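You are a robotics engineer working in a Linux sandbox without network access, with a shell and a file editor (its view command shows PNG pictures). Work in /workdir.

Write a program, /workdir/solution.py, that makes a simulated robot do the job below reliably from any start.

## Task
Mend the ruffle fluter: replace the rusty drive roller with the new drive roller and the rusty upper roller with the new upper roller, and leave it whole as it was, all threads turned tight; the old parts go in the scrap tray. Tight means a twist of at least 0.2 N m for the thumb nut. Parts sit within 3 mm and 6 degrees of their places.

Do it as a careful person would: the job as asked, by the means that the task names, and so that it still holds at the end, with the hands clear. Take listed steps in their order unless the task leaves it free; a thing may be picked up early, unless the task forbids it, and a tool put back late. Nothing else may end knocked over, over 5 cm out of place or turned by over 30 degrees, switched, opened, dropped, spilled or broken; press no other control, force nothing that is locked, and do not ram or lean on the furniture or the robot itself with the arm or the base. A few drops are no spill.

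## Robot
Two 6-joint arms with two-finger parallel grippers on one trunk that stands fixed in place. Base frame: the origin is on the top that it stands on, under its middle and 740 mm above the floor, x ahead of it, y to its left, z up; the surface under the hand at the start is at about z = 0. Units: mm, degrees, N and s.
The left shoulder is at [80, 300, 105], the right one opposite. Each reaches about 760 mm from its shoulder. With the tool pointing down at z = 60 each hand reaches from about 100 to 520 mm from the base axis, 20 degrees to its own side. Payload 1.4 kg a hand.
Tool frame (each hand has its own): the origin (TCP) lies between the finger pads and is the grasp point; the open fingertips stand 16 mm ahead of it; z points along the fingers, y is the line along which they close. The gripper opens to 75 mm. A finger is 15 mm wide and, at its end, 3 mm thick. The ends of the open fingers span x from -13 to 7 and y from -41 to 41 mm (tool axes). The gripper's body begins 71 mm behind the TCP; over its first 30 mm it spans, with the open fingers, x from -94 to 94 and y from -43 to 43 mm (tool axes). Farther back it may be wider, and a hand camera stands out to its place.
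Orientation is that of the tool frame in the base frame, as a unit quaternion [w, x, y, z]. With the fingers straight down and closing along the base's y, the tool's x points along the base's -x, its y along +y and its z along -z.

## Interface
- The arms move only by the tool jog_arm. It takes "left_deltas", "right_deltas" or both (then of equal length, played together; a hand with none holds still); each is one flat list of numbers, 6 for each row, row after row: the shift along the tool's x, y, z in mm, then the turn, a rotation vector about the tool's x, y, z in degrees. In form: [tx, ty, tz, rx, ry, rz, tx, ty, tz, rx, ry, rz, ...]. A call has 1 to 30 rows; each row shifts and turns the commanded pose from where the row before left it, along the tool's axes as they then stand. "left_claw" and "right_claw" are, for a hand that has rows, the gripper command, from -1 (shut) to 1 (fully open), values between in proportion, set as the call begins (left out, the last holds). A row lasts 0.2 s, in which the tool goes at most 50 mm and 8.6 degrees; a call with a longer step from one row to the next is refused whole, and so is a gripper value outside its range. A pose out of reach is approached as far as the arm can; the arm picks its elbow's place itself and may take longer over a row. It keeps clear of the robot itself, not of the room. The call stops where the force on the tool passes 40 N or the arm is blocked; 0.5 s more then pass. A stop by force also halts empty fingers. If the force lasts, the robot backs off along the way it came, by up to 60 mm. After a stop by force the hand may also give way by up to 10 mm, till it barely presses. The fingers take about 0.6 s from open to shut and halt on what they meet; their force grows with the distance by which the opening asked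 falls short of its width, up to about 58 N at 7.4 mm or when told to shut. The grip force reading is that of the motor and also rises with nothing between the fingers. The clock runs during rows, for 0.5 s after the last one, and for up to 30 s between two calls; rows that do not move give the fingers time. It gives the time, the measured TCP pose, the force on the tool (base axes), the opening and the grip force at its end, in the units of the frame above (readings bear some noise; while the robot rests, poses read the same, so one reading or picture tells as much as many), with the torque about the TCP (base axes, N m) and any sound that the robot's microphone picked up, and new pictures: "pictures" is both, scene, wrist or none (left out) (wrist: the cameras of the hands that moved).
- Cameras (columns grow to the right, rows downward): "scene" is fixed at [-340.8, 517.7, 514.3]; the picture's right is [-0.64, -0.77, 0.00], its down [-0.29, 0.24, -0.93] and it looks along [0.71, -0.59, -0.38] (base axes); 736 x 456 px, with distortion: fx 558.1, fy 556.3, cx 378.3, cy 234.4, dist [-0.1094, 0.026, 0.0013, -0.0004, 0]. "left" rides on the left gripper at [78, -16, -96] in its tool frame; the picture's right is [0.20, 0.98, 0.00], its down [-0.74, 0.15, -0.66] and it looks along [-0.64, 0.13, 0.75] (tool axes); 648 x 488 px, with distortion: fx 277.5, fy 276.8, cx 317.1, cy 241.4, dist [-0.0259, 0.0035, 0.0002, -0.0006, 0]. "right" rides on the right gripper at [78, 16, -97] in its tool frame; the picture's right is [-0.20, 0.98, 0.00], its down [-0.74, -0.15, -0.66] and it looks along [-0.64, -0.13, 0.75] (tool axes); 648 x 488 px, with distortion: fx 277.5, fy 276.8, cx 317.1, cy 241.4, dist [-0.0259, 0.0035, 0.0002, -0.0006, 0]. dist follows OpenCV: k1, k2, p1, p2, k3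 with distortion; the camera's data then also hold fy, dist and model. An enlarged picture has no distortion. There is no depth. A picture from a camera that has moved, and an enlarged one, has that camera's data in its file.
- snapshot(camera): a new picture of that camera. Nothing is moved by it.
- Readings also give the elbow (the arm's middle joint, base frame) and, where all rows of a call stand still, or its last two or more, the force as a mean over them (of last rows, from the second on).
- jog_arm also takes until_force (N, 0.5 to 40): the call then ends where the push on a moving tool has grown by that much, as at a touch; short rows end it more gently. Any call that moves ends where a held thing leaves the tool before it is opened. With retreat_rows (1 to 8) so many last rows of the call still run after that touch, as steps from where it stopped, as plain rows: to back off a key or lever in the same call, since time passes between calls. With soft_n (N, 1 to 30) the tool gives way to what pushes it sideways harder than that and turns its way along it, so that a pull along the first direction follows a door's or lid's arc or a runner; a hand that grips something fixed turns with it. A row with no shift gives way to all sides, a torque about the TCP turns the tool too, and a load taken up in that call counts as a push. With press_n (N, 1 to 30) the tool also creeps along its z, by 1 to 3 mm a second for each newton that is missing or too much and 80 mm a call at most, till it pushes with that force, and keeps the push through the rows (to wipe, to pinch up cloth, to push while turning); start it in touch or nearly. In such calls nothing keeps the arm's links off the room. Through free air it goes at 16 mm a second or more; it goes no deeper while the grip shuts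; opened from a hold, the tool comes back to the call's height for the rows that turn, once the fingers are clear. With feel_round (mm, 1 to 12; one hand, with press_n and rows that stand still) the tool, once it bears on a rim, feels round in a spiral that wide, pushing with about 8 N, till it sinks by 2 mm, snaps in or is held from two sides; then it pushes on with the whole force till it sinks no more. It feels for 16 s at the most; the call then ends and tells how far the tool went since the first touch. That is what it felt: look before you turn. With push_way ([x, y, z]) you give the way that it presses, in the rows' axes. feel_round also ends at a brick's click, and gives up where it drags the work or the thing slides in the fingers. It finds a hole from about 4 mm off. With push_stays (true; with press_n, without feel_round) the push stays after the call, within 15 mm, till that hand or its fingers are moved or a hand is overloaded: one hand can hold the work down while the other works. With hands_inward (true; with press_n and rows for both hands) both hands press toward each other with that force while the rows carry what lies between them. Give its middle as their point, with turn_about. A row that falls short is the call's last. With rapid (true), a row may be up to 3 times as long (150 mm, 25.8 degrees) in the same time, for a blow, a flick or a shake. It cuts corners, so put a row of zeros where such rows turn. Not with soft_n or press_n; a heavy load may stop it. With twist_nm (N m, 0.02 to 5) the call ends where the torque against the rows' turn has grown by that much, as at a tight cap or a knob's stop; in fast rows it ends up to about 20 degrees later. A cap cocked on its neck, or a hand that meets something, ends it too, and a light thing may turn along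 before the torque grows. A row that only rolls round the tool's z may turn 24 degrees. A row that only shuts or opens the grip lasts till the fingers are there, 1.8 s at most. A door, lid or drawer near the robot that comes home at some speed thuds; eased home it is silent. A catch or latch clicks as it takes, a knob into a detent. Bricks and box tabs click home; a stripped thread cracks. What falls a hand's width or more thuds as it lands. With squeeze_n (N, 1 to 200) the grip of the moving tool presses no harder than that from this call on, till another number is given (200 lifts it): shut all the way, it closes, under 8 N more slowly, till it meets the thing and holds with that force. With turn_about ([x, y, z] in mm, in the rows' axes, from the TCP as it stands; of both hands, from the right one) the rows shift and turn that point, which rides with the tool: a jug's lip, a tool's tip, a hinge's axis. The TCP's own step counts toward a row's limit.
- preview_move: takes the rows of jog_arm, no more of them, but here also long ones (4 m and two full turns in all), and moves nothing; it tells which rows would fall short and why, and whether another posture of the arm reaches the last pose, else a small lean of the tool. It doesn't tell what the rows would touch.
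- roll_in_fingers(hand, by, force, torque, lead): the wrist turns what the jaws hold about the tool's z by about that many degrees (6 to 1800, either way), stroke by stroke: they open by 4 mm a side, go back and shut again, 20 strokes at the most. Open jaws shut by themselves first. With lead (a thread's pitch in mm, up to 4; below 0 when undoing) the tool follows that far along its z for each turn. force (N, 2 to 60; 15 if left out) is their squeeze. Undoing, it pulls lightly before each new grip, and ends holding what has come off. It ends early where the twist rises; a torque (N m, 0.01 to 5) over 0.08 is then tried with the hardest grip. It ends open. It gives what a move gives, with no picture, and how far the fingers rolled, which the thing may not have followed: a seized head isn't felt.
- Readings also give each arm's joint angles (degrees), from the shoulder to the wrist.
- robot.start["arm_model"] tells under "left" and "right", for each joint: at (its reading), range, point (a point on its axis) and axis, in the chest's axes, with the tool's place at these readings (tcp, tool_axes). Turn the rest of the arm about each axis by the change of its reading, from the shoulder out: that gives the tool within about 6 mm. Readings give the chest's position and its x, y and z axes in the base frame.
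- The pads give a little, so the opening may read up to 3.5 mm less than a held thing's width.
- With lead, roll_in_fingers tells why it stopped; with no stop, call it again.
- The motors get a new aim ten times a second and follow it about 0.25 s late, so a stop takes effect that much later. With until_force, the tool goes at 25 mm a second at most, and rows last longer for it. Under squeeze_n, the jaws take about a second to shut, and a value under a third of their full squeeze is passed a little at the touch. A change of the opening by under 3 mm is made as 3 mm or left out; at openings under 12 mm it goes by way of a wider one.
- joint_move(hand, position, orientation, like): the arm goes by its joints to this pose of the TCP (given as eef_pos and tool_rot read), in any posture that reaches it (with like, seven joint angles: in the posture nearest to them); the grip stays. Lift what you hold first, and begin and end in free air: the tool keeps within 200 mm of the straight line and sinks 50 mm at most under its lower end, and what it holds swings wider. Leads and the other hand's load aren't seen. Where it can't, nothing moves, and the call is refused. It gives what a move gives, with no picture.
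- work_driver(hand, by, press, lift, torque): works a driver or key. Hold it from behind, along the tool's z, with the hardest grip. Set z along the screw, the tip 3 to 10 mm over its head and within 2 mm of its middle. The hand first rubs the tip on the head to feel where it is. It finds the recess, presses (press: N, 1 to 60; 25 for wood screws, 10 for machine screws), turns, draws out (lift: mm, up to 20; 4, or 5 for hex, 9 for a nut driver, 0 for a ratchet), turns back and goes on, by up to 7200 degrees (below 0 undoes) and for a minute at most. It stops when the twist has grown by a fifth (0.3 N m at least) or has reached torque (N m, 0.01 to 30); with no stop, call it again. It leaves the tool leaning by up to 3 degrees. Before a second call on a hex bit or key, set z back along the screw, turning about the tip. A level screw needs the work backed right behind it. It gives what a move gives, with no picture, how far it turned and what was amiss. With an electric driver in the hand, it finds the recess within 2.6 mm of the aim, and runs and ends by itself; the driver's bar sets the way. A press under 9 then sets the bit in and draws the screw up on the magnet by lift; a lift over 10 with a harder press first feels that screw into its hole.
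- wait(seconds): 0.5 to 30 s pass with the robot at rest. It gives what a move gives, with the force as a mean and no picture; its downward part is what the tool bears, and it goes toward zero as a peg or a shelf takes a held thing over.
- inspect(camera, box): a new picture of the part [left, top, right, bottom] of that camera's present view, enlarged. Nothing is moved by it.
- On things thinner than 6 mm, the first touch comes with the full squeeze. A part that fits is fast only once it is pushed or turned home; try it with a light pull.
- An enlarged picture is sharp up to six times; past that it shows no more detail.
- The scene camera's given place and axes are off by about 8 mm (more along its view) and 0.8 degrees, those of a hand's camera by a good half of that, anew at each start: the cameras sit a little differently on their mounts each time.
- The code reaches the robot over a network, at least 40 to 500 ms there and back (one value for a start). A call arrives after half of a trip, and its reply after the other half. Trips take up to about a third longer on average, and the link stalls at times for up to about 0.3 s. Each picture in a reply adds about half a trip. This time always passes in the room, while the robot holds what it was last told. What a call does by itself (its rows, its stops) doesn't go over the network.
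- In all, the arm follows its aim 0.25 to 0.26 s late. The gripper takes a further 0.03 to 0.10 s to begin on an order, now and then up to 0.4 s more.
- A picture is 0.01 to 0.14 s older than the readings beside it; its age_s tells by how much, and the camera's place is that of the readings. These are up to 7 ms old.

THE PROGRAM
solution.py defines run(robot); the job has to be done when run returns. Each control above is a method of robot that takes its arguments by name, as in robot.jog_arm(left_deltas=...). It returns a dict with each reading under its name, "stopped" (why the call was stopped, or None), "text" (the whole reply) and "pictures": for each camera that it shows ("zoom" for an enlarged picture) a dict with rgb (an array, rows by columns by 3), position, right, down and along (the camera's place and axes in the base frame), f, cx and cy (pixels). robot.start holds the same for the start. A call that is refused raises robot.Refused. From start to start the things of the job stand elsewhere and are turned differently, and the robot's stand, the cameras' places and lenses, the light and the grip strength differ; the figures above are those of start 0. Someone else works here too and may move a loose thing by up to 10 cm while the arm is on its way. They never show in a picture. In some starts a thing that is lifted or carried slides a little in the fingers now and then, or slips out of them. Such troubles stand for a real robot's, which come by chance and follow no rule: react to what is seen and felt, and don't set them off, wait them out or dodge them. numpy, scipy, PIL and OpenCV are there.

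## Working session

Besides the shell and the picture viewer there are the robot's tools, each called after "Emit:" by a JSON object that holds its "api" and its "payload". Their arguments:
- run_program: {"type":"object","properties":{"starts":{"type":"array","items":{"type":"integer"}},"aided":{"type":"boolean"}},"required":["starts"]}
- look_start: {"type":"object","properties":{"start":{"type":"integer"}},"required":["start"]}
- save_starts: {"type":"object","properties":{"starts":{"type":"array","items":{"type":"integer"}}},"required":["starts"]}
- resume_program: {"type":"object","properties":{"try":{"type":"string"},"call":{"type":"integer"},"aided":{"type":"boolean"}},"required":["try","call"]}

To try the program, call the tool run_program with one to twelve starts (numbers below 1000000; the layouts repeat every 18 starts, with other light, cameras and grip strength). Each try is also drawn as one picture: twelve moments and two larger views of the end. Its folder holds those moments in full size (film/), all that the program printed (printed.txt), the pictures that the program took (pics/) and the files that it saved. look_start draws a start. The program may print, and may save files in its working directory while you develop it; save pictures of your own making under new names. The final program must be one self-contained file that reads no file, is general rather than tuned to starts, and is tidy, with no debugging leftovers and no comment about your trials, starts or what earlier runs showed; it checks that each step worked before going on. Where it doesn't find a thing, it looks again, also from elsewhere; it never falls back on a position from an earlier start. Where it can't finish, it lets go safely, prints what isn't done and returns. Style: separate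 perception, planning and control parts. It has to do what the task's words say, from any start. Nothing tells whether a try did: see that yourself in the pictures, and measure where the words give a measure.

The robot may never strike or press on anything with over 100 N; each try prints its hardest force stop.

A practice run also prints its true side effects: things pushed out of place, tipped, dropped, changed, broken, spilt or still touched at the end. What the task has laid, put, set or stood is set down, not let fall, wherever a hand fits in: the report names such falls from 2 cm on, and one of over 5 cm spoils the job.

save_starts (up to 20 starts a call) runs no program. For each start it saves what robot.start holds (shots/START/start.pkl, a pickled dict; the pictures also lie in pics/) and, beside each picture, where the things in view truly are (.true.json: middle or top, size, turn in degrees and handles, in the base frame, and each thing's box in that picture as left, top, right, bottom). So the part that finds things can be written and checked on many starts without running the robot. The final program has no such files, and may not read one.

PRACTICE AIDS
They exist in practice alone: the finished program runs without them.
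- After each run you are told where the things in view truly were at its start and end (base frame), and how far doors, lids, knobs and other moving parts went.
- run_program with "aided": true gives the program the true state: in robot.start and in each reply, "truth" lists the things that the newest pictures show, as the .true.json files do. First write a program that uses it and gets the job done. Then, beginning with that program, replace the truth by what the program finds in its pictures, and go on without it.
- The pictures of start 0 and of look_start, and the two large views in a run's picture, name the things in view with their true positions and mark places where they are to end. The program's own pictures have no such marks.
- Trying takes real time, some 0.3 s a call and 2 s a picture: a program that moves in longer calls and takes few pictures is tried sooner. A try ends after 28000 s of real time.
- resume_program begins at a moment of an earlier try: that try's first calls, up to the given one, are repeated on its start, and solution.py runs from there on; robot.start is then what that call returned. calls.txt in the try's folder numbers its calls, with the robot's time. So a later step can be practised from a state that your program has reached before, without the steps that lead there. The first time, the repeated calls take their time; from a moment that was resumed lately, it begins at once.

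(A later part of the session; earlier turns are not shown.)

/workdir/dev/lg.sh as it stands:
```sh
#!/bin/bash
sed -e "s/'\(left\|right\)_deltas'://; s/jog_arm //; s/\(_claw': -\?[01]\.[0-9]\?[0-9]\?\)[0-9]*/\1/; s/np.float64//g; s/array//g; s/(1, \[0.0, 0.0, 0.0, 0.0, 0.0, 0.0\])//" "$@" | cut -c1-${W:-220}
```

Emit:
{"api": "run_program", "payload": {"starts": [45,47,49,55,58,59,66,69,70,72,74,75], "aided": true}}

```text
start 45: the program ran to its end; ended at 727 s after 366 calls; force stops 0; side effects: fluter old drive is still touched; picture: runs/030_start45/film.png
truly, at the start (base frame, mm): new drive roller middle [205.0, 201.0, 35.0], turned -156.0 degrees; new upper roller middle [274.0, 242.0, 35.0], turned -156.0 degrees; fluter yoke middle [310.0, 0.0, 101.0], turned -90.0 degrees; thumb nut middle [289.0, 74.0, 112.0], turned -90.0 degrees; thumb nut middle [331.0, -74.0, 112.0], turned -90.0 degrees; rusty drive roller middle [310.0, -10.0, 52.0], turned 179.0 degrees; rusty upper roller middle [310.0, 0.0, 80.0], turned -177.0 degrees; scrap tray top [310.0, -290.0, 4.0], turned -90.0 degrees; scrap tray middle [310.0, -290.0, 15.0], turned -90.0 degrees; roller cradle middle [237.0, 226.0, 19.0], turned -66.0 degrees; leaflet middle [567.0, 99.0, 133.0], turned -79.0 degrees; fabric remnant middle [345.0, 610.0, 15.0], turned -88.0 degrees; fabric remnant middle [345.0, -610.0, 15.0], turned -93.0 degrees; fabric remnant middle [625.0, 610.0, 15.0], turned -91.0 degrees; fabric remnant middle [625.0, -610.0, 15.0], turned -87.0 degrees
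truly, at the end (base frame, mm): new drive roller middle [209.0, 211.0, 35.0], turned 28.0 degrees; new upper roller middle [278.0, 252.0, 35.0], turned -153.0 degrees; fluter yoke middle [205.0, -24.0, 12.0], turned -90.0 degrees; thumb nut middle [184.0, 156.0, 21.0], turned 2.0 degrees; thumb nut middle [161.0, -155.0, 17.0], turned -78.0 degrees; rusty drive roller middle [404.0, -182.0, 27.0], turned -61.0 degrees; rusty upper roller middle [401.0, -283.0, 18.0], turned 160.0 degrees; scrap tray top [339.0, -258.0, 4.0], turned -94.0 degrees; scrap tray middle [339.0, -258.0, 15.0], turned -94.0 degrees; roller cradle middle [242.0, 234.0, 19.0], turned -63.0 degrees; fabric remnant middle [345.0, 610.0, 15.0], turned -88.0 degrees; leaflet middle [567.0, 99.0, 133.0], turned -79.0 degrees; fabric remnant middle [625.0, 610.0, 15.0], turned -91.0 degrees; fabric remnant middle [345.0, -610.0, 15.0], turned -93.0 degrees
Stopped: the right arm was held up. Not done: scrap the rusty drive roller; fit the new drive roller; fit the new upper roller; fit the yoke; screw on the left thumb nut; screw on the right thumb nut; check the work.

start 47: the program ran to its end; ended at 582 s after 372 calls; force stops 0; side effects: fluter old idler was dropped, not set down; picture: runs/030_start47/film.png
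truly, at the start (base frame, mm): new drive roller middle [268.0, 269.0, 35.0], turned 173.0 degrees; new upper roller middle [349.0, 269.0, 35.0], turned 173.0 degrees; fluter yoke middle [310.0, 0.0, 101.0], turned -90.0 degrees; thumb nut middle [289.0, 74.0, 112.0], turned -90.0 degrees; thumb nut middle [331.0, -74.0, 112.0], turned -90.0 degrees; rusty drive roller middle [310.0, -10.0, 52.0], turned 179.0 degrees; rusty upper roller middle [310.0, 0.0, 80.0], turned -177.0 degrees; scrap tray top [310.0, -290.0, 4.0], turned -90.0 degrees; roller cradle middle [308.0, 274.0, 19.0], turned -97.0 degrees; scrap tray middle [310.0, -290.0, 15.0], turned -90.0 degrees; leaflet middle [623.0, -44.0, 133.0], turned -103.0 degrees; fabric remnant middle [345.0, 610.0, 15.0], turned -88.0 degrees; fabric remnant middle [345.0, -610.0, 15.0], turned -93.0 degrees; fabric remnant middle [625.0, -610.0, 15.0], turned -87.0 degrees; fabric remnant middle [625.0, 610.0, 15.0], turned -91.0 degrees
truly, at the end (base frame, mm): new drive roller middle [268.0, 269.0, 35.0], turned 173.0 degrees; new upper roller middle [349.0, 269.0, 35.0], turned 173.0 degrees; fluter yoke middle [191.0, -1.0, 12.0], turned -90.0 degrees; thumb nut middle [190.0, 144.0, 17.0], turned -14.0 degrees; thumb nut middle [154.0, -145.0, 17.0], turned -30.0 degrees; rusty drive roller middle [310.0, -10.0, 52.0], turned -180.0 degrees; rusty upper roller middle [371.0, -114.0, 23.0], turned -60.0 degrees; scrap tray top [310.0, -291.0, 4.0], turned -90.0 degrees; scrap tray middle [310.0, -291.0, 15.0], turned -90.0 degrees; roller cradle middle [308.0, 274.0, 19.0], turned -97.0 degrees; fabric remnant middle [345.0, -610.0, 15.0], turned -93.0 degrees; fabric remnant middle [345.0, 610.0,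 15.0], turned -88.0 degrees; notions box middle [80.0, 672.0, 60.0], turned 0.0 degrees; notions box middle [80.0, -672.0, 60.0], turned -180.0 degrees; fabric remnant middle [625.0, -610.0, 15.0], turned -87.0 degrees
Stopped: the right arm was held up. Not done: scrap the rusty upper roller; scrap the rusty drive roller; fit the new drive roller; fit the new upper roller; fit the yoke; screw on the left thumb nut; screw on the right thumb nut; check the work.

start 49: the program ran to its end; ended at 1859 s after 857 calls; force stops 0; side effects: none; picture: runs/030_start49/film.png
truly, at the start (base frame, mm): new drive roller middle [256.0, 240.0, 35.0], turned -159.0 degrees; new upper roller middle [327.0, 277.0, 35.0], turned -159.0 degrees; fluter yoke middle [310.0, 0.0, 101.0], turned -90.0 degrees; thumb nut middle [289.0, 74.0, 112.0], turned -90.0 degrees; thumb nut middle [331.0, -74.0, 112.0], turned -90.0 degrees; rusty drive roller middle [310.0, -10.0, 52.0], turned 179.0 degrees; rusty upper roller middle [310.0, 0.0, 80.0], turned -177.0 degrees; scrap tray top [310.0, -290.0, 4.0], turned -90.0 degrees; scrap tray middle [310.0, -290.0, 15.0], turned -90.0 degrees; roller cradle middle [289.0, 263.0, 19.0], turned -69.0 degrees; leaflet middle [605.0, 92.0, 133.0], turned -84.0 degrees; fabric remnant middle [345.0, 610.0, 15.0], turned -88.0 degrees; fabric remnant middle [345.0, -610.0, 15.0], turned -93.0 degrees; fabric remnant middle [625.0, 610.0, 15.0], turned -91.0 degrees; fabric remnant middle [625.0, -610.0, 15.0], turned -87.0 degrees
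truly, at the end (base frame, mm): new drive roller middle [310.0, -10.0, 52.0], turned -180.0 degrees; new upper roller middle [310.0, 0.0, 80.0], turned -180.0 degrees; fluter yoke middle [310.0, 0.0, 101.0], turned -90.0 degrees; thumb nut middle [289.0, 74.0, 112.0], turned -121.0 degrees; thumb nut middle [331.0, -74.0, 112.0], turned -80.0 degrees; rusty drive roller middle [274.0, -284.0, 22.0], turned -25.0 degrees; rusty upper roller middle [342.0, -302.0, 18.0], turned 165.0 degrees; scrap tray top [310.0, -292.0, 4.0], turned -90.0 degrees; scrap tray middle [310.0, -292.0, 15.0], turned -90.0 degrees; roller cradle middle [288.0, 263.0, 19.0], turned -69.0 degrees; fabric remnant middle [345.0, 610.0, 15.0], turned -88.0 degrees; fabric remnant middle [345.0, -610.0, 15.0], turned -93.0 degrees; notions box middle [80.0, -672.0, 60.0], turned -180.0 degrees; fabric remnant middle [625.0, 610.0, 15.0], turned -91.0 degrees; fabric remnant middle [625.0, -610.0, 15.0], turned -87.0 degrees
The fluter is mended and the rusty rollers are in the scrap tray.

start 55: the program ran to its end; ended at 1296 s after 781 calls; force stops 0; side effects: none; picture: runs/030_start55/film.png
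truly, at the start (base frame, mm): new drive roller middle [252.0, 243.0, 35.0], turned 174.0 degrees; new upper roller middle [332.0, 245.0, 35.0], turned 174.0 degrees; fluter yoke middle [310.0, -50.0, 101.0], turned -90.0 degrees; thumb nut middle [289.0, 24.0, 112.0], turned -90.0 degrees; thumb nut middle [331.0, -124.0, 112.0], turned -90.0 degrees; rusty drive roller middle [310.0, -60.0, 52.0], turned 179.0 degrees; rusty upper roller middle [310.0, -50.0, 80.0], turned -177.0 degrees; scrap tray top [310.0, -340.0, 4.0], turned -90.0 degrees; scrap tray middle [310.0, -340.0, 15.0], turned -90.0 degrees; roller cradle middle [292.0, 249.0, 19.0], turned -96.0 degrees; fabric remnant middle [345.0, 560.0, 15.0], turned -88.0 degrees; leaflet middle [611.0, -85.0, 133.0], turned -101.0 degrees; fabric remnant middle [625.0, 560.0, 15.0], turned -91.0 degrees; fabric remnant middle [345.0, -660.0, 15.0], turned -93.0 degrees; fabric remnant middle [625.0, -660.0, 15.0], turned -87.0 degrees
truly, at the end (base frame, mm): new drive roller middle [310.0, -59.0, 52.0], turned 180.0 degrees; new upper roller middle [310.0, -51.0, 80.0], turned 180.0 degrees; fluter yoke middle [309.0, -50.0, 101.0], turned -90.0 degrees; thumb nut middle [289.0, 24.0, 112.0], turned -176.0 degrees; thumb nut middle [331.0, -124.0, 112.0], turned -129.0 degrees; rusty drive roller middle [279.0, -339.0, 22.0], turned -25.0 degrees; rusty upper roller middle [343.0, -348.0, 18.0], turned 164.0 degrees; scrap tray top [310.0, -340.0, 4.0], turned -90.0 degrees; scrap tray middle [310.0, -340.0, 15.0], turned -90.0 degrees; roller cradle middle [291.0, 249.0, 19.0], turned -96.0 degrees; fabric remnant middle [345.0, 560.0, 15.0], turned -88.0 degrees; notions box middle [80.0, 622.0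, 60.0], turned 0.0 degrees; fabric remnant middle [345.0, -660.0, 15.0], turned -93.0 degrees; notions box middle [80.0, -722.0, 60.0], turned -180.0 degrees; fabric remnant middle [625.0, 560.0, 15.0], turned -91.0 degrees
The fluter is mended and the rusty rollers are in the scrap tray.

start 58: the program ran to its end; ended at 1260 s after 751 calls; force stops 0; side effects: none; picture: runs/030_start58/film.png
truly, at the start (base frame, mm): new drive roller middle [353.0, 344.0, 35.0], turned 171.0 degrees; new upper roller middle [434.0, 341.0, 35.0], turned 171.0 degrees; fluter yoke middle [310.0, 50.0, 101.0], turned -90.0 degrees; thumb nut middle [289.0, 124.0, 112.0], turned -90.0 degrees; thumb nut middle [331.0, -24.0, 112.0], turned -90.0 degrees; rusty drive roller middle [310.0, 40.0, 52.0], turned 179.0 degrees; rusty upper roller middle [310.0, 50.0, 80.0], turned -177.0 degrees; scrap tray top [310.0, -240.0, 4.0], turned -90.0 degrees; roller cradle middle [393.0, 348.0, 19.0], turned -99.0 degrees; scrap tray middle [310.0, -240.0, 15.0], turned -90.0 degrees; fabric remnant middle [345.0, -560.0, 15.0], turned -93.0 degrees; leaflet middle [616.0, -63.0, 133.0], turned -83.0 degrees; fabric remnant middle [625.0, -560.0, 15.0], turned -87.0 degrees; fabric remnant middle [345.0, 660.0, 15.0], turned -88.0 degrees; fabric remnant middle [625.0, 660.0, 15.0], turned -91.0 degrees
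truly, at the end (base frame, mm): new drive roller middle [310.0, 39.0, 52.0], turned 180.0 degrees; new upper roller middle [310.0, 51.0, 80.0], turned 0.0 degrees; fluter yoke middle [310.0, 51.0, 101.0], turned -90.0 degrees; thumb nut middle [289.0, 124.0, 112.0], turned -124.0 degrees; thumb nut middle [331.0, -24.0, 112.0], turned 160.0 degrees; rusty drive roller middle [286.0, -236.0, 22.0], turned 174.0 degrees; rusty upper roller middle [343.0, -250.0, 18.0], turned 165.0 degrees; scrap tray top [310.0, -240.0, 4.0], turned -90.0 degrees; roller cradle middle [393.0, 348.0, 19.0], turned -99.0 degrees; scrap tray middle [310.0, -240.0, 15.0], turned -90.0 degrees; fabric remnant middle [345.0, -560.0, 15.0], turned -93.0 degrees; fabric remnant middle [345.0, 660.0, 15.0], turned -88.0 degrees; notions box middle [80.0, -622.0, 60.0], turned -180.0 degrees; notions box middle [80.0, 722.0, 60.0], turned 0.0 degrees; fabric remnant middle [625.0, -560.0, 15.0], turned -87.0 degrees
The fluter is mended and the rusty rollers are in the scrap tray.

start 59: the program ran to its end; ended at 1842 s after 882 calls; force stops 0; side effects: none; picture: runs/030_start59/film.png
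truly, at the start (base frame, mm): new drive roller middle [223.0, 221.0, 35.0], turned -145.0 degrees; new upper roller middle [284.0, 274.0, 35.0], turned -145.0 degrees; fluter yoke middle [260.0, -50.0, 101.0], turned -90.0 degrees; thumb nut middle [239.0, 24.0, 112.0], turned -90.0 degrees; thumb nut middle [281.0, -124.0, 112.0], turned -90.0 degrees; rusty drive roller middle [260.0, -60.0, 52.0], turned 179.0 degrees; rusty upper roller middle [260.0, -50.0, 80.0], turned -177.0 degrees; scrap tray top [260.0, -340.0, 4.0], turned -90.0 degrees; roller cradle middle [250.0, 251.0, 19.0], turned -55.0 degrees; scrap tray middle [260.0, -340.0, 15.0], turned -90.0 degrees; fabric remnant middle [295.0, 560.0, 15.0], turned -88.0 degrees; leaflet middle [573.0, -31.0, 133.0], turned -104.0 degrees; fabric remnant middle [575.0, 560.0, 15.0], turned -91.0 degrees; fabric remnant middle [295.0, -660.0, 15.0], turned -93.0 degrees; fabric remnant middle [575.0, -660.0, 15.0], turned -87.0 degrees
truly, at the end (base frame, mm): new drive roller middle [260.0, -59.0, 52.0], turned 0.0 degrees; new upper roller middle [260.0, -49.0, 80.0], turned -180.0 degrees; fluter yoke middle [260.0, -51.0, 101.0], turned -90.0 degrees; thumb nut middle [239.0, 24.0, 112.0], turned -70.0 degrees; thumb nut middle [281.0, -124.0, 112.0], turned 91.0 degrees; rusty drive roller middle [235.0, -339.0, 22.0], turned 174.0 degrees; rusty upper roller middle [289.0, -354.0, 18.0], turned -16.0 degrees; scrap tray top [260.0, -340.0, 4.0], turned -90.0 degrees; scrap tray middle [260.0, -340.0, 15.0], turned -90.0 degrees; roller cradle middle [249.0, 251.0, 19.0], turned -56.0 degrees; fabric remnant middle [295.0, 560.0, 15.0], turned -88.0 degrees; fabric remnant middle [295.0,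 -660.0, 15.0], turned -93.0 degrees; notions box middle [30.0, 622.0, 60.0], turned 0.0 degrees; fabric remnant middle [575.0, 560.0, 15.0], turned -91.0 degrees; notions box middle [30.0, -722.0, 60.0], turned -180.0 degrees; fabric remnant middle [575.0, -660.0, 15.0], turned -87.0 degrees
The fluter is mended and the rusty rollers are in the scrap tray.

start 66: the program ran to its end; ended at 1219 s after 638 calls; force stops 0; side effects: none; picture: runs/030_start66/film.png
truly, at the start (base frame, mm): new drive roller middle [252.0, 326.0, 35.0], turned 169.0 degrees; new upper roller middle [333.0, 321.0, 35.0], turned 169.0 degrees; fluter yoke middle [260.0, 50.0, 101.0], turned -90.0 degrees; thumb nut middle [239.0, 124.0, 112.0], turned -90.0 degrees; thumb nut middle [281.0, -24.0, 112.0], turned -90.0 degrees; rusty drive roller middle [260.0, 40.0, 52.0], turned 179.0 degrees; rusty upper roller middle [260.0, 50.0, 80.0], turned -177.0 degrees; roller cradle middle [293.0, 328.0, 19.0], turned -101.0 degrees; scrap tray middle [260.0, -240.0, 15.0], turned -90.0 degrees; leaflet middle [576.0, 114.0, 133.0], turned -95.0 degrees; fabric remnant middle [295.0, -560.0, 15.0], turned -93.0 degrees; fabric remnant middle [575.0, -560.0, 15.0], turned -87.0 degrees; fabric remnant middle [295.0, 660.0, 15.0], turned -88.0 degrees; fabric remnant middle [575.0, 660.0, 15.0], turned -91.0 degrees
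truly, at the end (base frame, mm): new drive roller middle [260.0, 40.0, 52.0], turned 180.0 degrees; new upper roller middle [260.0, 51.0, 80.0], turned 0.0 degrees; fluter yoke middle [182.0, 26.0, 20.0], turned -90.0 degrees; thumb nut middle [169.0, 152.0, 17.0], turned -154.0 degrees; thumb nut middle [109.0, -130.0, 17.0], turned -61.0 degrees; rusty drive roller middle [229.0, -236.0, 22.0], turned -36.0 degrees; rusty upper roller middle [289.0, -252.0, 18.0], turned 165.0 degrees; scrap tray top [260.0, -240.0, 4.0], turned -90.0 degrees; roller cradle middle [291.0, 329.0, 19.0], turned -101.0 degrees; scrap tray middle [260.0, -240.0, 15.0], turned -90.0 degrees; fabric remnant middle [295.0, -560.0, 15.0], turned -93.0 degrees; fabric remnant middle [295.0, 660.0, 15.0], turned -88.0 degrees; notions box middle [30.0, -622.0, 60.0], turned -180.0 degrees; fabric remnant middle [575.0, -560.0, 15.0], turned -87.0 degrees; leaflet middle [576.0, 114.0, 133.0], turned -95.0 degrees; notions box middle [30.0, 722.0, 60.0], turned 0.0 degrees
Stopped: no hand can take the yoke where it has to go. Not done: fit the yoke; screw on the left thumb nut; screw on the right thumb nut; check the work.

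start 69: the program ran to its end; ended at 1479 s after 720 calls; force stops 0; side effects: none; picture: runs/030_start69/film.png
truly, at the start (base frame, mm): new drive roller middle [269.0, 290.0, 35.0], turned -175.0 degrees; new upper roller middle [348.0, 307.0, 35.0], turned -175.0 degrees; fluter yoke middle [310.0, 50.0, 101.0], turned -90.0 degrees; thumb nut middle [289.0, 124.0, 112.0], turned -90.0 degrees; thumb nut middle [331.0, -24.0, 112.0], turned -90.0 degrees; rusty drive roller middle [310.0, 40.0, 52.0], turned 179.0 degrees; rusty upper roller middle [310.0, 50.0, 80.0], turned -177.0 degrees; scrap tray top [310.0, -240.0, 4.0], turned -90.0 degrees; roller cradle middle [308.0, 304.0, 19.0], turned -85.0 degrees; scrap tray middle [310.0, -240.0, 15.0], turned -90.0 degrees; leaflet middle [584.0, -74.0, 133.0], turned -75.0 degrees; fabric remnant middle [345.0, -560.0, 15.0], turned -93.0 degrees; fabric remnant middle [625.0, -560.0, 15.0], turned -87.0 degrees; fabric remnant middle [345.0, 660.0, 15.0], turned -88.0 degrees; fabric remnant middle [625.0, 660.0, 15.0], turned -91.0 degrees
truly, at the end (base frame, mm): new drive roller middle [310.0, 41.0, 52.0], turned 180.0 degrees; new upper roller middle [457.0, 178.0, 14.0], turned -14.0 degrees; fluter yoke middle [185.0, 20.0, 12.0], turned -90.0 degrees; thumb nut middle [187.0, 162.0, 17.0], turned -121.0 degrees; thumb nut middle [153.0, -124.0, 17.0], turned 1.0 degrees; rusty drive roller middle [281.0, -234.0, 22.0], turned 177.0 degrees; rusty upper roller middle [342.0, -249.0, 18.0], turned 164.0 degrees; scrap tray top [310.0, -240.0, 4.0], turned -90.0 degrees; roller cradle middle [306.0, 304.0, 19.0], turned -85.0 degrees; scrap tray middle [310.0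, -240.0, 15.0], turned -90.0 degrees; fabric remnant middle [345.0, -560.0, 15.0], turned -93.0 degrees; fabric remnant middle [345.0, 660.0, 15.0], turned -88.0 degrees; notions box middle [80.0, -622.0, 60.0], turned -180.0 degrees; notions box middle [80.0, 722.0, 60.0], turned 0.0 degrees; fabric remnant middle [625.0, -560.0, 15.0], turned -87.0 degrees; leaflet middle [586.0, -74.0, 133.0], turned -75.0 degrees
Stopped: the new upper roller is not in the hand. Not done: fit the new upper roller; fit the yoke; screw on the left thumb nut; screw on the right thumb nut; check the work.

start 70: the program ran to its end; ended at 1109 s after 532 calls; force stops 0; side effects: fluter old drive was dropped, not set down; picture: runs/030_start70/film.png
truly, at the start (base frame, mm): new drive roller middle [243.0, 156.0, 35.0], turned -145.0 degrees; new upper roller middle [302.0, 210.0, 35.0], turned -145.0 degrees; fluter yoke middle [260.0, -100.0, 101.0], turned -90.0 degrees; thumb nut middle [239.0, -26.0, 112.0], turned -90.0 degrees; thumb nut middle [281.0, -174.0, 112.0], turned -90.0 degrees; rusty drive roller middle [260.0, -110.0, 52.0], turned 179.0 degrees; rusty upper roller middle [260.0, -100.0, 80.0], turned -177.0 degrees; scrap tray top [260.0, -390.0, 4.0], turned -90.0 degrees; roller cradle middle [269.0, 187.0, 19.0], turned -55.0 degrees; scrap tray middle [260.0, -390.0, 15.0], turned -90.0 degrees; fabric remnant middle [295.0, 510.0, 15.0], turned -88.0 degrees; fabric remnant middle [575.0, 510.0, 15.0], turned -91.0 degrees; leaflet middle [538.0, 2.0, 133.0], turned -87.0 degrees; fabric remnant middle [295.0, -710.0, 15.0], turned -93.0 degrees
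truly, at the end (base frame, mm): new drive roller middle [243.0, 156.0, 35.0], turned -145.0 degrees; new upper roller middle [302.0, 210.0, 35.0], turned -145.0 degrees; fluter yoke middle [160.0, -52.0, 12.0], turned -90.0 degrees; rusty drive roller middle [271.0, -239.0, 18.0], turned -93.0 degrees; rusty upper roller middle [288.0, -395.0, 18.0], turned -16.0 degrees; scrap tray top [260.0, -390.0, 4.0], turned -90.0 degrees; scrap tray middle [260.0, -390.0, 15.0], turned -90.0 degrees; fabric remnant middle [295.0, 510.0, 15.0], turned -88.0 degrees; roller cradle middle [269.0, 187.0, 19.0], turned -55.0 degrees; fabric remnant middle [295.0, -710.0, 15.0], turned -93.0 degrees; fabric remnant middle [575.0, 510.0, 15.0], turned -91.0 degrees
Stopped: the right arm was held up. Not done: scrap the rusty drive roller; fit the new drive roller; fit the new upper roller; fit the yoke; screw on the left thumb nut; screw on the right thumb nut; check the work.

start 72: the program ran to its end; ended at 1718 s after 955 calls; force stops 0; side effects: none; picture: runs/030_start72/film.png
truly, at the start (base frame, mm): new drive roller middle [200.0, 175.0, 35.0], turned 168.0 degrees; new upper roller middle [280.0, 168.0, 35.0], turned 168.0 degrees; fluter yoke middle [310.0, -100.0, 101.0], turned -90.0 degrees; thumb nut middle [289.0, -26.0, 112.0], turned -90.0 degrees; thumb nut middle [331.0, -174.0, 112.0], turned -90.0 degrees; rusty drive roller middle [310.0, -110.0, 52.0], turned 179.0 degrees; rusty upper roller middle [310.0, -100.0, 80.0], turned -177.0 degrees; scrap tray top [310.0, -390.0, 4.0], turned -90.0 degrees; scrap tray middle [310.0, -390.0, 15.0], turned -90.0 degrees; roller cradle middle [240.0, 177.0, 19.0], turned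 -102.0 degrees; fabric remnant middle [345.0, 510.0, 15.0], turned -88.0 degrees; leaflet middle [579.0, -70.0, 133.0], turned -83.0 degrees; fabric remnant middle [625.0, 510.0, 15.0], turned -91.0 degrees; notions box middle [80.0, 572.0, 60.0], turned 0.0 degrees; fabric remnant middle [345.0, -710.0, 15.0], turned -93.0 degrees
truly, at the end (base frame, mm): new drive roller middle [310.0, -109.0, 52.0], turned -180.0 degrees; new upper roller middle [310.0, -99.0, 80.0], turned -180.0 degrees; fluter yoke middle [310.0, -101.0, 101.0], turned -90.0 degrees; thumb nut middle [289.0, -26.0, 112.0], turned 171.0 degrees; thumb nut middle [331.0, -174.0, 112.0], turned -120.0 degrees; rusty drive roller middle [281.0, -383.0, 22.0], turned -174.0 degrees; rusty upper roller middle [345.0, -398.0, 18.0], turned 165.0 degrees; scrap tray top [310.0, -390.0, 4.0], turned -90.0 degrees; scrap tray middle [310.0, -390.0, 15.0], turned -90.0 degrees; fabric remnant middle [345.0, 510.0, 15.0], turned -88.0 degrees; roller cradle middle [232.0, 175.0, 19.0], turned -103.0 degrees; notions box middle [80.0, 572.0, 60.0], turned 0.0 degrees; fabric remnant middle [345.0, -710.0, 15.0], turned -93.0 degrees; fabric remnant middle [625.0, 510.0, 15.0], turned -91.0 degrees; notions box middle [80.0, -772.0, 60.0], turned -180.0 degrees; leaflet middle [579.0, -70.0, 133.0], turned -83.0 degrees
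The fluter is mended and the rusty rollers are in the scrap tray.

start 74: the program ran to its end; ended at 1274 s after 736 calls; force stops 0; side effects: none; picture: runs/030_start74/film.png
truly, at the start (base frame, mm): new drive roller middle [268.0, 170.0, 35.0], turned -175.0 degrees; new upper roller middle [346.0, 187.0, 35.0], turned -175.0 degrees; fluter yoke middle [310.0, -100.0, 101.0], turned -90.0 degrees; thumb nut middle [289.0, -26.0, 112.0], turned -90.0 degrees; thumb nut middle [331.0, -174.0, 112.0], turned -90.0 degrees; rusty drive roller middle [310.0, -110.0, 52.0], turned 179.0 degrees; rusty upper roller middle [310.0, -100.0, 80.0], turned -177.0 degrees; scrap tray top [310.0, -390.0, 4.0], turned -90.0 degrees; scrap tray middle [310.0, -390.0, 15.0], turned -90.0 degrees; roller cradle middle [306.0, 184.0, 19.0], turned -85.0 degrees; leaflet middle [593.0, -181.0, 133.0], turned -97.0 degrees; fabric remnant middle [345.0, 510.0, 15.0], turned -88.0 degrees; fabric remnant middle [625.0, 510.0, 15.0], turned -91.0 degrees; notions box middle [80.0, 572.0, 60.0], turned 0.0 degrees; fabric remnant middle [345.0, -710.0, 15.0], turned -93.0 degrees
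truly, at the end (base frame, mm): new drive roller middle [310.0, -110.0, 52.0], turned 180.0 degrees; new upper roller middle [310.0, -99.0, 80.0], turned 180.0 degrees; fluter yoke middle [311.0, -101.0, 101.0], turned -90.0 degrees; thumb nut middle [289.0, -26.0, 112.0], turned 106.0 degrees; thumb nut middle [331.0, -174.0, 112.0], turned -143.0 degrees; rusty drive roller middle [278.0, -382.0, 22.0], turned -29.0 degrees; rusty upper roller middle [337.0, -395.0, 18.0], turned 165.0 degrees; scrap tray top [310.0, -390.0, 4.0], turned -90.0 degrees; scrap tray middle [310.0, -390.0, 15.0], turned -90.0 degrees; fabric remnant middle [345.0, 510.0, 15.0], turned -88.0 degrees; roller cradle middle [304.0, 184.0, 19.0], turned -85.0 degrees; notions box middle [80.0, 572.0, 60.0], turned 0.0 degrees; fabric remnant middle [345.0, -710.0, 15.0], turned -93.0 degrees; leaflet middle [593.0, -181.0, 133.0], turned -97.0 degrees; fabric remnant middle [625.0, 510.0, 15.0], turned -91.0 degrees; notions box middle [80.0, -772.0, 60.0], turned -180.0 degrees
The fluter is mended and the rusty rollers are in the scrap tray.

start 75: the program ran to its end; ended at 1707 s after 816 calls; force stops 0; side effects: none; picture: runs/030_start75/film.png
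truly, at the start (base frame, mm): new drive roller middle [210.0, 189.0, 35.0], turned 174.0 degrees; new upper roller middle [290.0, 191.0, 35.0], turned 174.0 degrees; fluter yoke middle [310.0, -50.0, 101.0], turned -90.0 degrees; thumb nut middle [289.0, 24.0, 112.0], turned -90.0 degrees; thumb nut middle [331.0, -124.0, 112.0], turned -90.0 degrees; rusty drive roller middle [310.0, -60.0, 52.0], turned 179.0 degrees; rusty upper roller middle [310.0, -50.0, 80.0], turned -177.0 degrees; scrap tray top [310.0, -340.0, 4.0], turned -90.0 degrees; scrap tray middle [310.0, -340.0, 15.0], turned -90.0 degrees; roller cradle middle [250.0, 195.0, 19.0], turned -96.0 degrees; leaflet middle [507.0, 78.0, 133.0], turned -89.0 degrees; fabric remnant middle [345.0, 560.0, 15.0], turned -88.0 degrees; fabric remnant middle [625.0, 560.0, 15.0], turned -91.0 degrees; fabric remnant middle [345.0, -660.0, 15.0], turned -93.0 degrees; fabric remnant middle [625.0, -660.0, 15.0], turned -87.0 degrees
truly, at the end (base frame, mm): new drive roller middle [310.0, -59.0, 52.0], turned 0.0 degrees; new upper roller middle [310.0, -49.0, 80.0], turned 180.0 degrees; fluter yoke middle [310.0, -49.0, 101.0], turned -90.0 degrees; thumb nut middle [289.0, 24.0, 112.0], turned -119.0 degrees; thumb nut middle [331.0, -124.0, 112.0], turned 89.0 degrees; rusty drive roller middle [273.0, -331.0, 22.0], turned -23.0 degrees; rusty upper roller middle [342.0, -349.0, 18.0], turned 165.0 degrees; scrap tray top [310.0, -340.0, 4.0], turned -90.0 degrees; scrap tray middle [310.0, -340.0, 15.0], turned -90.0 degrees; fabric remnant middle [345.0, 560.0, 15.0], turned -88.0 degrees; roller cradle middle [249.0, 195.0, 19.0], turned -96.0 degrees; fabric remnant middle [345.0, -660.0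, 15.0], turned -93.0 degrees; notions box middle [80.0, 622.0, 60.0], turned 0.0 degrees; notions box middle [80.0, -722.0, 60.0], turned -180.0 degrees; leaflet middle [507.0, 78.0, 133.0], turned -89.0 degrees; fabric remnant middle [625.0, 560.0, 15.0], turned -91.0 degrees
The fluter is mended and the rusty rollers are in the scrap tray.
```

```bash
cd /workdir; for s in 45 47 70 66 69; do echo "== $s $(grep FAULTS runs/030_start$s/log.txt)"; grep "^!!" runs/030_start$s/log.txt | cut -c1-90 | sed 's/ call.*//' | uniq -c | head -9; done
```

```text
== 45 FAULTS [(6, 'drop', 0.25), (11, 'drop', 1)]
      1 !! INJECT drop 0.25 4 15
      1 !! hover a part slipped from the right hand
      1 !! hover the right arm was held up
     22 !! lift the right arm was held up
== 47 FAULTS [(7, 'drop', 1), (5, 'drop', 0.55)]
      1 !! INJECT drop 0.55 9 17
      1 !! hover a part slipped from the right hand
      1 !! reach_for the right hand does not get to the rusty upper roller
      2 !! free_hand the right arm was held up
      1 !! transfer no hand can take the rusty upper roller where it has to go
      1 !! reach_for the right hand does not get to the rusty upper roller
     11 !! free_hand the right arm was held up
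      1 !! withdraw the right arm was held up
== 70 FAULTS [(6, 'drop', 0.5), (10, 'drop', 1)]
      1 !! hover a part slipped from the left hand
      1 !! INJECT drop 0.5 13 26
      1 !! hover a part slipped from the right hand
      1 !! reach_for the right arm was held up
      1 !! transfer no hand can take the rusty drive roller where it has to go
      1 !! reach_for the right arm was held up
      1 !! transfer no hand can take the rusty drive roller where it has to go
      1 !! reach_for the right arm was held up
      1 !! transfer no hand can take the rusty drive roller where it has to go
== 66 FAULTS [(5, 'drop', 0), (9, 'drop', 0.6)]
      1 !! hover a part slipped from the right hand
      1 !! INJECT drop 0 0 17
      1 !! hover a part slipped from the right hand
      1 !! INJECT drop 0.6 7 12
      1 !! hover a part slipped from the left hand
     11 !! transfer no hand can take the yoke where it has to go
== 69 FAULTS [(4, 'drop', 0.55), (8, 'drop', 0.6)]
      1 !! INJECT drop 0.55 7 13
      1 !! hover a part slipped from the left hand
      1 !! INJECT drop 0.6 13 21
      1 !! hover a part slipped from the left hand
      2 !! transfer no hand can take the new upper roller where it has to go
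      3 !! expect the new upper roller is not where it was
      6 !! check_held the new upper roller is not in the hand
```

```bash
cd /workdir; for s in 47 70; do n=$(grep -n "held up" runs/030_start$s/log.txt | head -1 | cut -d: -f1); sed -n "$((n-12)),$((n+14))p" runs/030_start$s/log.txt | W=185 dev/lg.sh | grep -v "  fit" | sed 's/ g[0-9.]* *$//'; echo; done
```

```text
  #302 t504.0 { (2, [-0.4, 10.2, 5.3, -1.1, 0.4, 0.2])} -> p[376.5, -117.1, 38.2] F[9.4, -5.1, 12.7] M[1.02, 0.85, 0.12] op47.1
  RESID 1.3 n2 [ 1.2  1.   0.6 -0.5 -0.5  1.3]
  #303 t505.0 { (2, [0.1, 8.0, 5.2, -0.4, 0.7, -0.0])} -> p[377.0, -117.5, 39.4] F[8.0, -8.0, 15.3] M[1.19, 1.02, 0.22] op46.8
  RESID 1.9 n2 [ 0.8  1.2  0.5 -0.4 -1.9  0.8]
  #304 t505.9 { (2, [-0.4, 9.6, 6.1, -1.9, 0.5, -0.1])} -> p[376.4, -116.9, 39.2] F[6.6, -13.9, 17.3] M[1.59, 0.95, 0.25] op46.5
  RESID 2.0 n2 [ 0.8  1.2  0.4 -0.3 -2.   0.7]
!! reach_for the right hand does not get to the rusty upper roller call 304
>> free_hand
  #305 t506.7 { (1, [-0.5, -7.4, -8.7, 1.0, -0.7, -0.1])} -> p[376.8, -117.7, 39.5] F[8.7, -8.6, 13.3] M[0.94, 1.09, 0.08] op46.8
  #306 t507.5 {'right_claw': 0.24,  } -> p[376.8, -117.6, 39.4] F[7.3, -9.0, 14.0] M[1.18, 0.94, 0.11] op46.8
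  #307 t508.8 { (4, [-5.4, -5.0, -65.7, 0.1, -0.5, 0.0])} -> p[366.6, -107.3, 75.8] F[-4.4, -7.1, -3.4] M[0.04, -0.09, 0.06] op47.7
  RESID 3.0 n4 [-1.5 -1.7 -3.   2.4  1.3 -1.4]
!! free_hand the right arm was held up call 307
>> free_hand
  #308 t509.6 { (1, [1.9, 16.0, 28.3, -2.0, 2.3, -0.1])} -> p[366.3, -105.7, 74.9] F[6.9, -6.5, 10.7] M[0.43, 0.38, 0.1] op47.4
  #309 t510.4 {'right_claw': 0.26,  } -> p[366.3, -105.8, 74.9] F[6.0, -4.9, 11.4] M[0.36, 0.52, 0.06] op47.1
  #310 t511.7 { (4, [-3.2, -2.6, -57.2, -0.2, 0.6, -0.0])} -> p[364.0, -96.8, 103.1] F[-4.1, -7.5, -4.8] M[0.0, -0.02, 0.04] op47.7
  RESID 3.3 n4 [-0.7 -2.9 -3.2  3.3  1.3 -0.4]
!! free_hand the right arm was held up call 310
>> free_hand
  #311 t512.5 { (1, [-4.5, 10.3, 29.8, -1.8, 1.6, -0.5])} -> p[365.4, -81.9, 93.4] F[4.5, -1.7, 7.7] M[-0.03, 0.25, -0.02] op47.7
  #312 t513.3 {'right_claw': 0.27,  } -> p[365.1, -82.1, 93.5] F[5.1, -2.6, 7.3] M[0.05, 0.2, 0.01] op47.7
  #313 t514.8 { (4, [-13.5, 5.4, -56.4, 0.5, -6.3, 0.2])} -> p[357.0, -68.0, 126.8] F[2.9, 2.7, 0.0] M[-0.06, -0.06, 0.07] op48.0
  RESID 2.8 n4 [-1.1 -2.6 -2.4  1.9  2.8 -1.4]
>> scrap rusty upper roller
>>> pick rusty upper roller ([30.7, -299.6, 18.2, -0.2, 0.2, -15.3])
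>>>> reach_for rusty upper roller ([30.7, -299.6, 18.2, -0.2, 0.2, -15.3])

  = sight rusty drive roller [11.3, -139.2, 18.0] [21.0, -140.3, 17.4, -2.6, 2.9, -96.2]  err[0.3, -0.2, -0.0] tilt87 
>>> pick rusty drive roller ([-30.5, -272.5, 22.0, -3.7, 1.0, -15.5],[-35.7, -291.3, 22.1, 0.2, -4.4, 164.4])
>>>> reach_for rusty drive roller ([-30.5, -272.5, 22.0, -3.7, 1.0, -15.5],[-35.7, -291.3, 22.1, 0.2, -4.4, 164.4])
  = transfer (right,[0.0, -1.0, 5.9, -122.0, 122.0, 10.7],[-35.7, -291.3, 22.1, 0.2, -4.4, 164.4],True)
  #292 t558.3 {'right_claw': 0.28,  } -> p[233.3, -269.0, 189.7] F[1.3, -1.4, 1.2] M[-0.02, -0.02, 0.05] op47.4
  #293 t561.1 { (11, [-33.5, 21.6, 135.0, 4.5, 3.7, 20.4])} -> p[279.9, -239.7, 65.9] F[1.2, -0.7, 1.8] M[0.03, 0.11, 0.0] op47.4
  = spot rusty drive roller True [21.3, -140.2, 17.4, -2.6, 2.9, -96.2]  err[0.5, -0.1, 0.0] tilt87 
  #295 t563.6 { (4, [4.7, -1.4, 43.7, -0.5, 0.3, -0.2])} -> p[280.5, -240.7, 44.6] F[0.6, 0.9, 24.0] M[-0.59, 0.27, -0.13] op47.4
  RESID 5.3 n4 [ 0.1  2.4  3.3 -5.3 -0.1  0. ]
!! reach_for the right arm was held up call 295
>> free_hand
  #296 t564.4 { (1, [-3.7, 0.7, -26.7, -0.1, -1.0, 0.2])} -> p[280.3, -240.7, 46.3] F[-3.6, 0.5, -0.6] M[-0.1, -0.06, -0.02] op47.4
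  #297 t565.2 {'right_claw': 0.26,  } -> p[280.4, -240.7, 46.3] F[-3.8, 1.1, 1.1] M[-0.08, -0.09, -0.06] op47.4
  #298 t566.8 { (5, [-8.8, 0.4, -65.5, -0.2, -0.5, 0.0])} -> p[280.2, -241.7, 106.3] F[0.8, 1.0, -3.6] M[0.03, -0.07, 0.0] op47.4
>> scrap rusty drive roller
>>> pick rusty drive roller ([-30.5, -272.5, 22.0, -3.7, 1.0, -15.5],[-35.7, -291.3, 22.1, 0.2, -4.4, 164.4])
>>>> reach_for rusty drive roller ([-30.5, -272.5, 22.0, -3.7, 1.0, -15.5],[-35.7, -291.3, 22.1, 0.2, -4.4, 164.4])
!! transfer no hand can take the rusty drive roller where it has to go call 298
>> free_hand
  #299 t570.2 { (1, [0.7, -0.6, 4.4, 0.2, 0.8, 0.1])} -> p[280.3, -241.7, 106.4] F[-3.3, -0.5, -2.1] M[-0.04, -0.05, -0.05] op47.4
  #300 t570.9 {'right_claw': 0.26,  } -> p[280.4, -241.7, 106.4] F[-2.1, 0.6, -0.9] M[0.01, -0.04, -0.01] op47.4
  #301 t572.5 { (5, [-7.4, 0.3, -59.4, 0.3, 0.7, -0.0])} -> p[279.6, -241.4, 165.8] F[-3.8, -1.1, -3.7] M[0.02, -0.1, -0.01] op47.4
>> take_stock
>>> search scrap tray [-2.5, -290.5, 0.4, -0.2, 0.6, -0.5]
```

```bash
cd /workdir; ls; wc -l src/*; ls dev
```

```text
__pycache__
dev
pics
runs
shots
solution.py
src
src_v0
src_v1
src_v2
src_v3
src_v3b
src_v4
src_v5
start0
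tab.py
  114 src/a_geom.py
  165 src/b_models.py
  328 src/c_vision.py
  226 src/d_scene.py
  100 src/e_kin.py
  214 src/f_eye.py
  216 src/g_plan.py
  204 src/h_arm.py
  430 src/i_job.py
   13 src/z_run.py
 2010 total
Ts.pkl
Ts2.pkl
arm0.py
base.py
bundle.py
chk.py
claims
common.py
cov.pkl
debug.py
dims0.py
dims1.py
e1.py
e10.py
e11.py
e2.py
e3.py
e4.py
e40.py
e41.py
e5.py
e6.py
e7.py
e8.py
e9.py
ed.py
errs.pkl
fing0.py
fing1.py
job.py
jumps.py
lg.sh
lib.py
mk.sh
mont.py
plan1.py
reach.py
shades.pkl
t1.py
t10.py
t11.py
t12.py
t13.py
t14.py
t15.py
t16.py
t17.py
t18.py
t19.py
t2.py
t20.py
t21.py
t22.py
t23.py
t24.py
t25.py
t26.py
t27.py
t28.py
t29.py
t3.py
t30.py
t31.py
t32.py
t33.py
t34.py
t35.py
t36.py
t37.py
t38.py
t4.py
t5.py
t6.py
t7.py
t8.py
t9.py
tr.py
vis0.py
x1.py
x2.py
x3.py
x4.py
x5.py
x6.py
x7.py
x8.py
```

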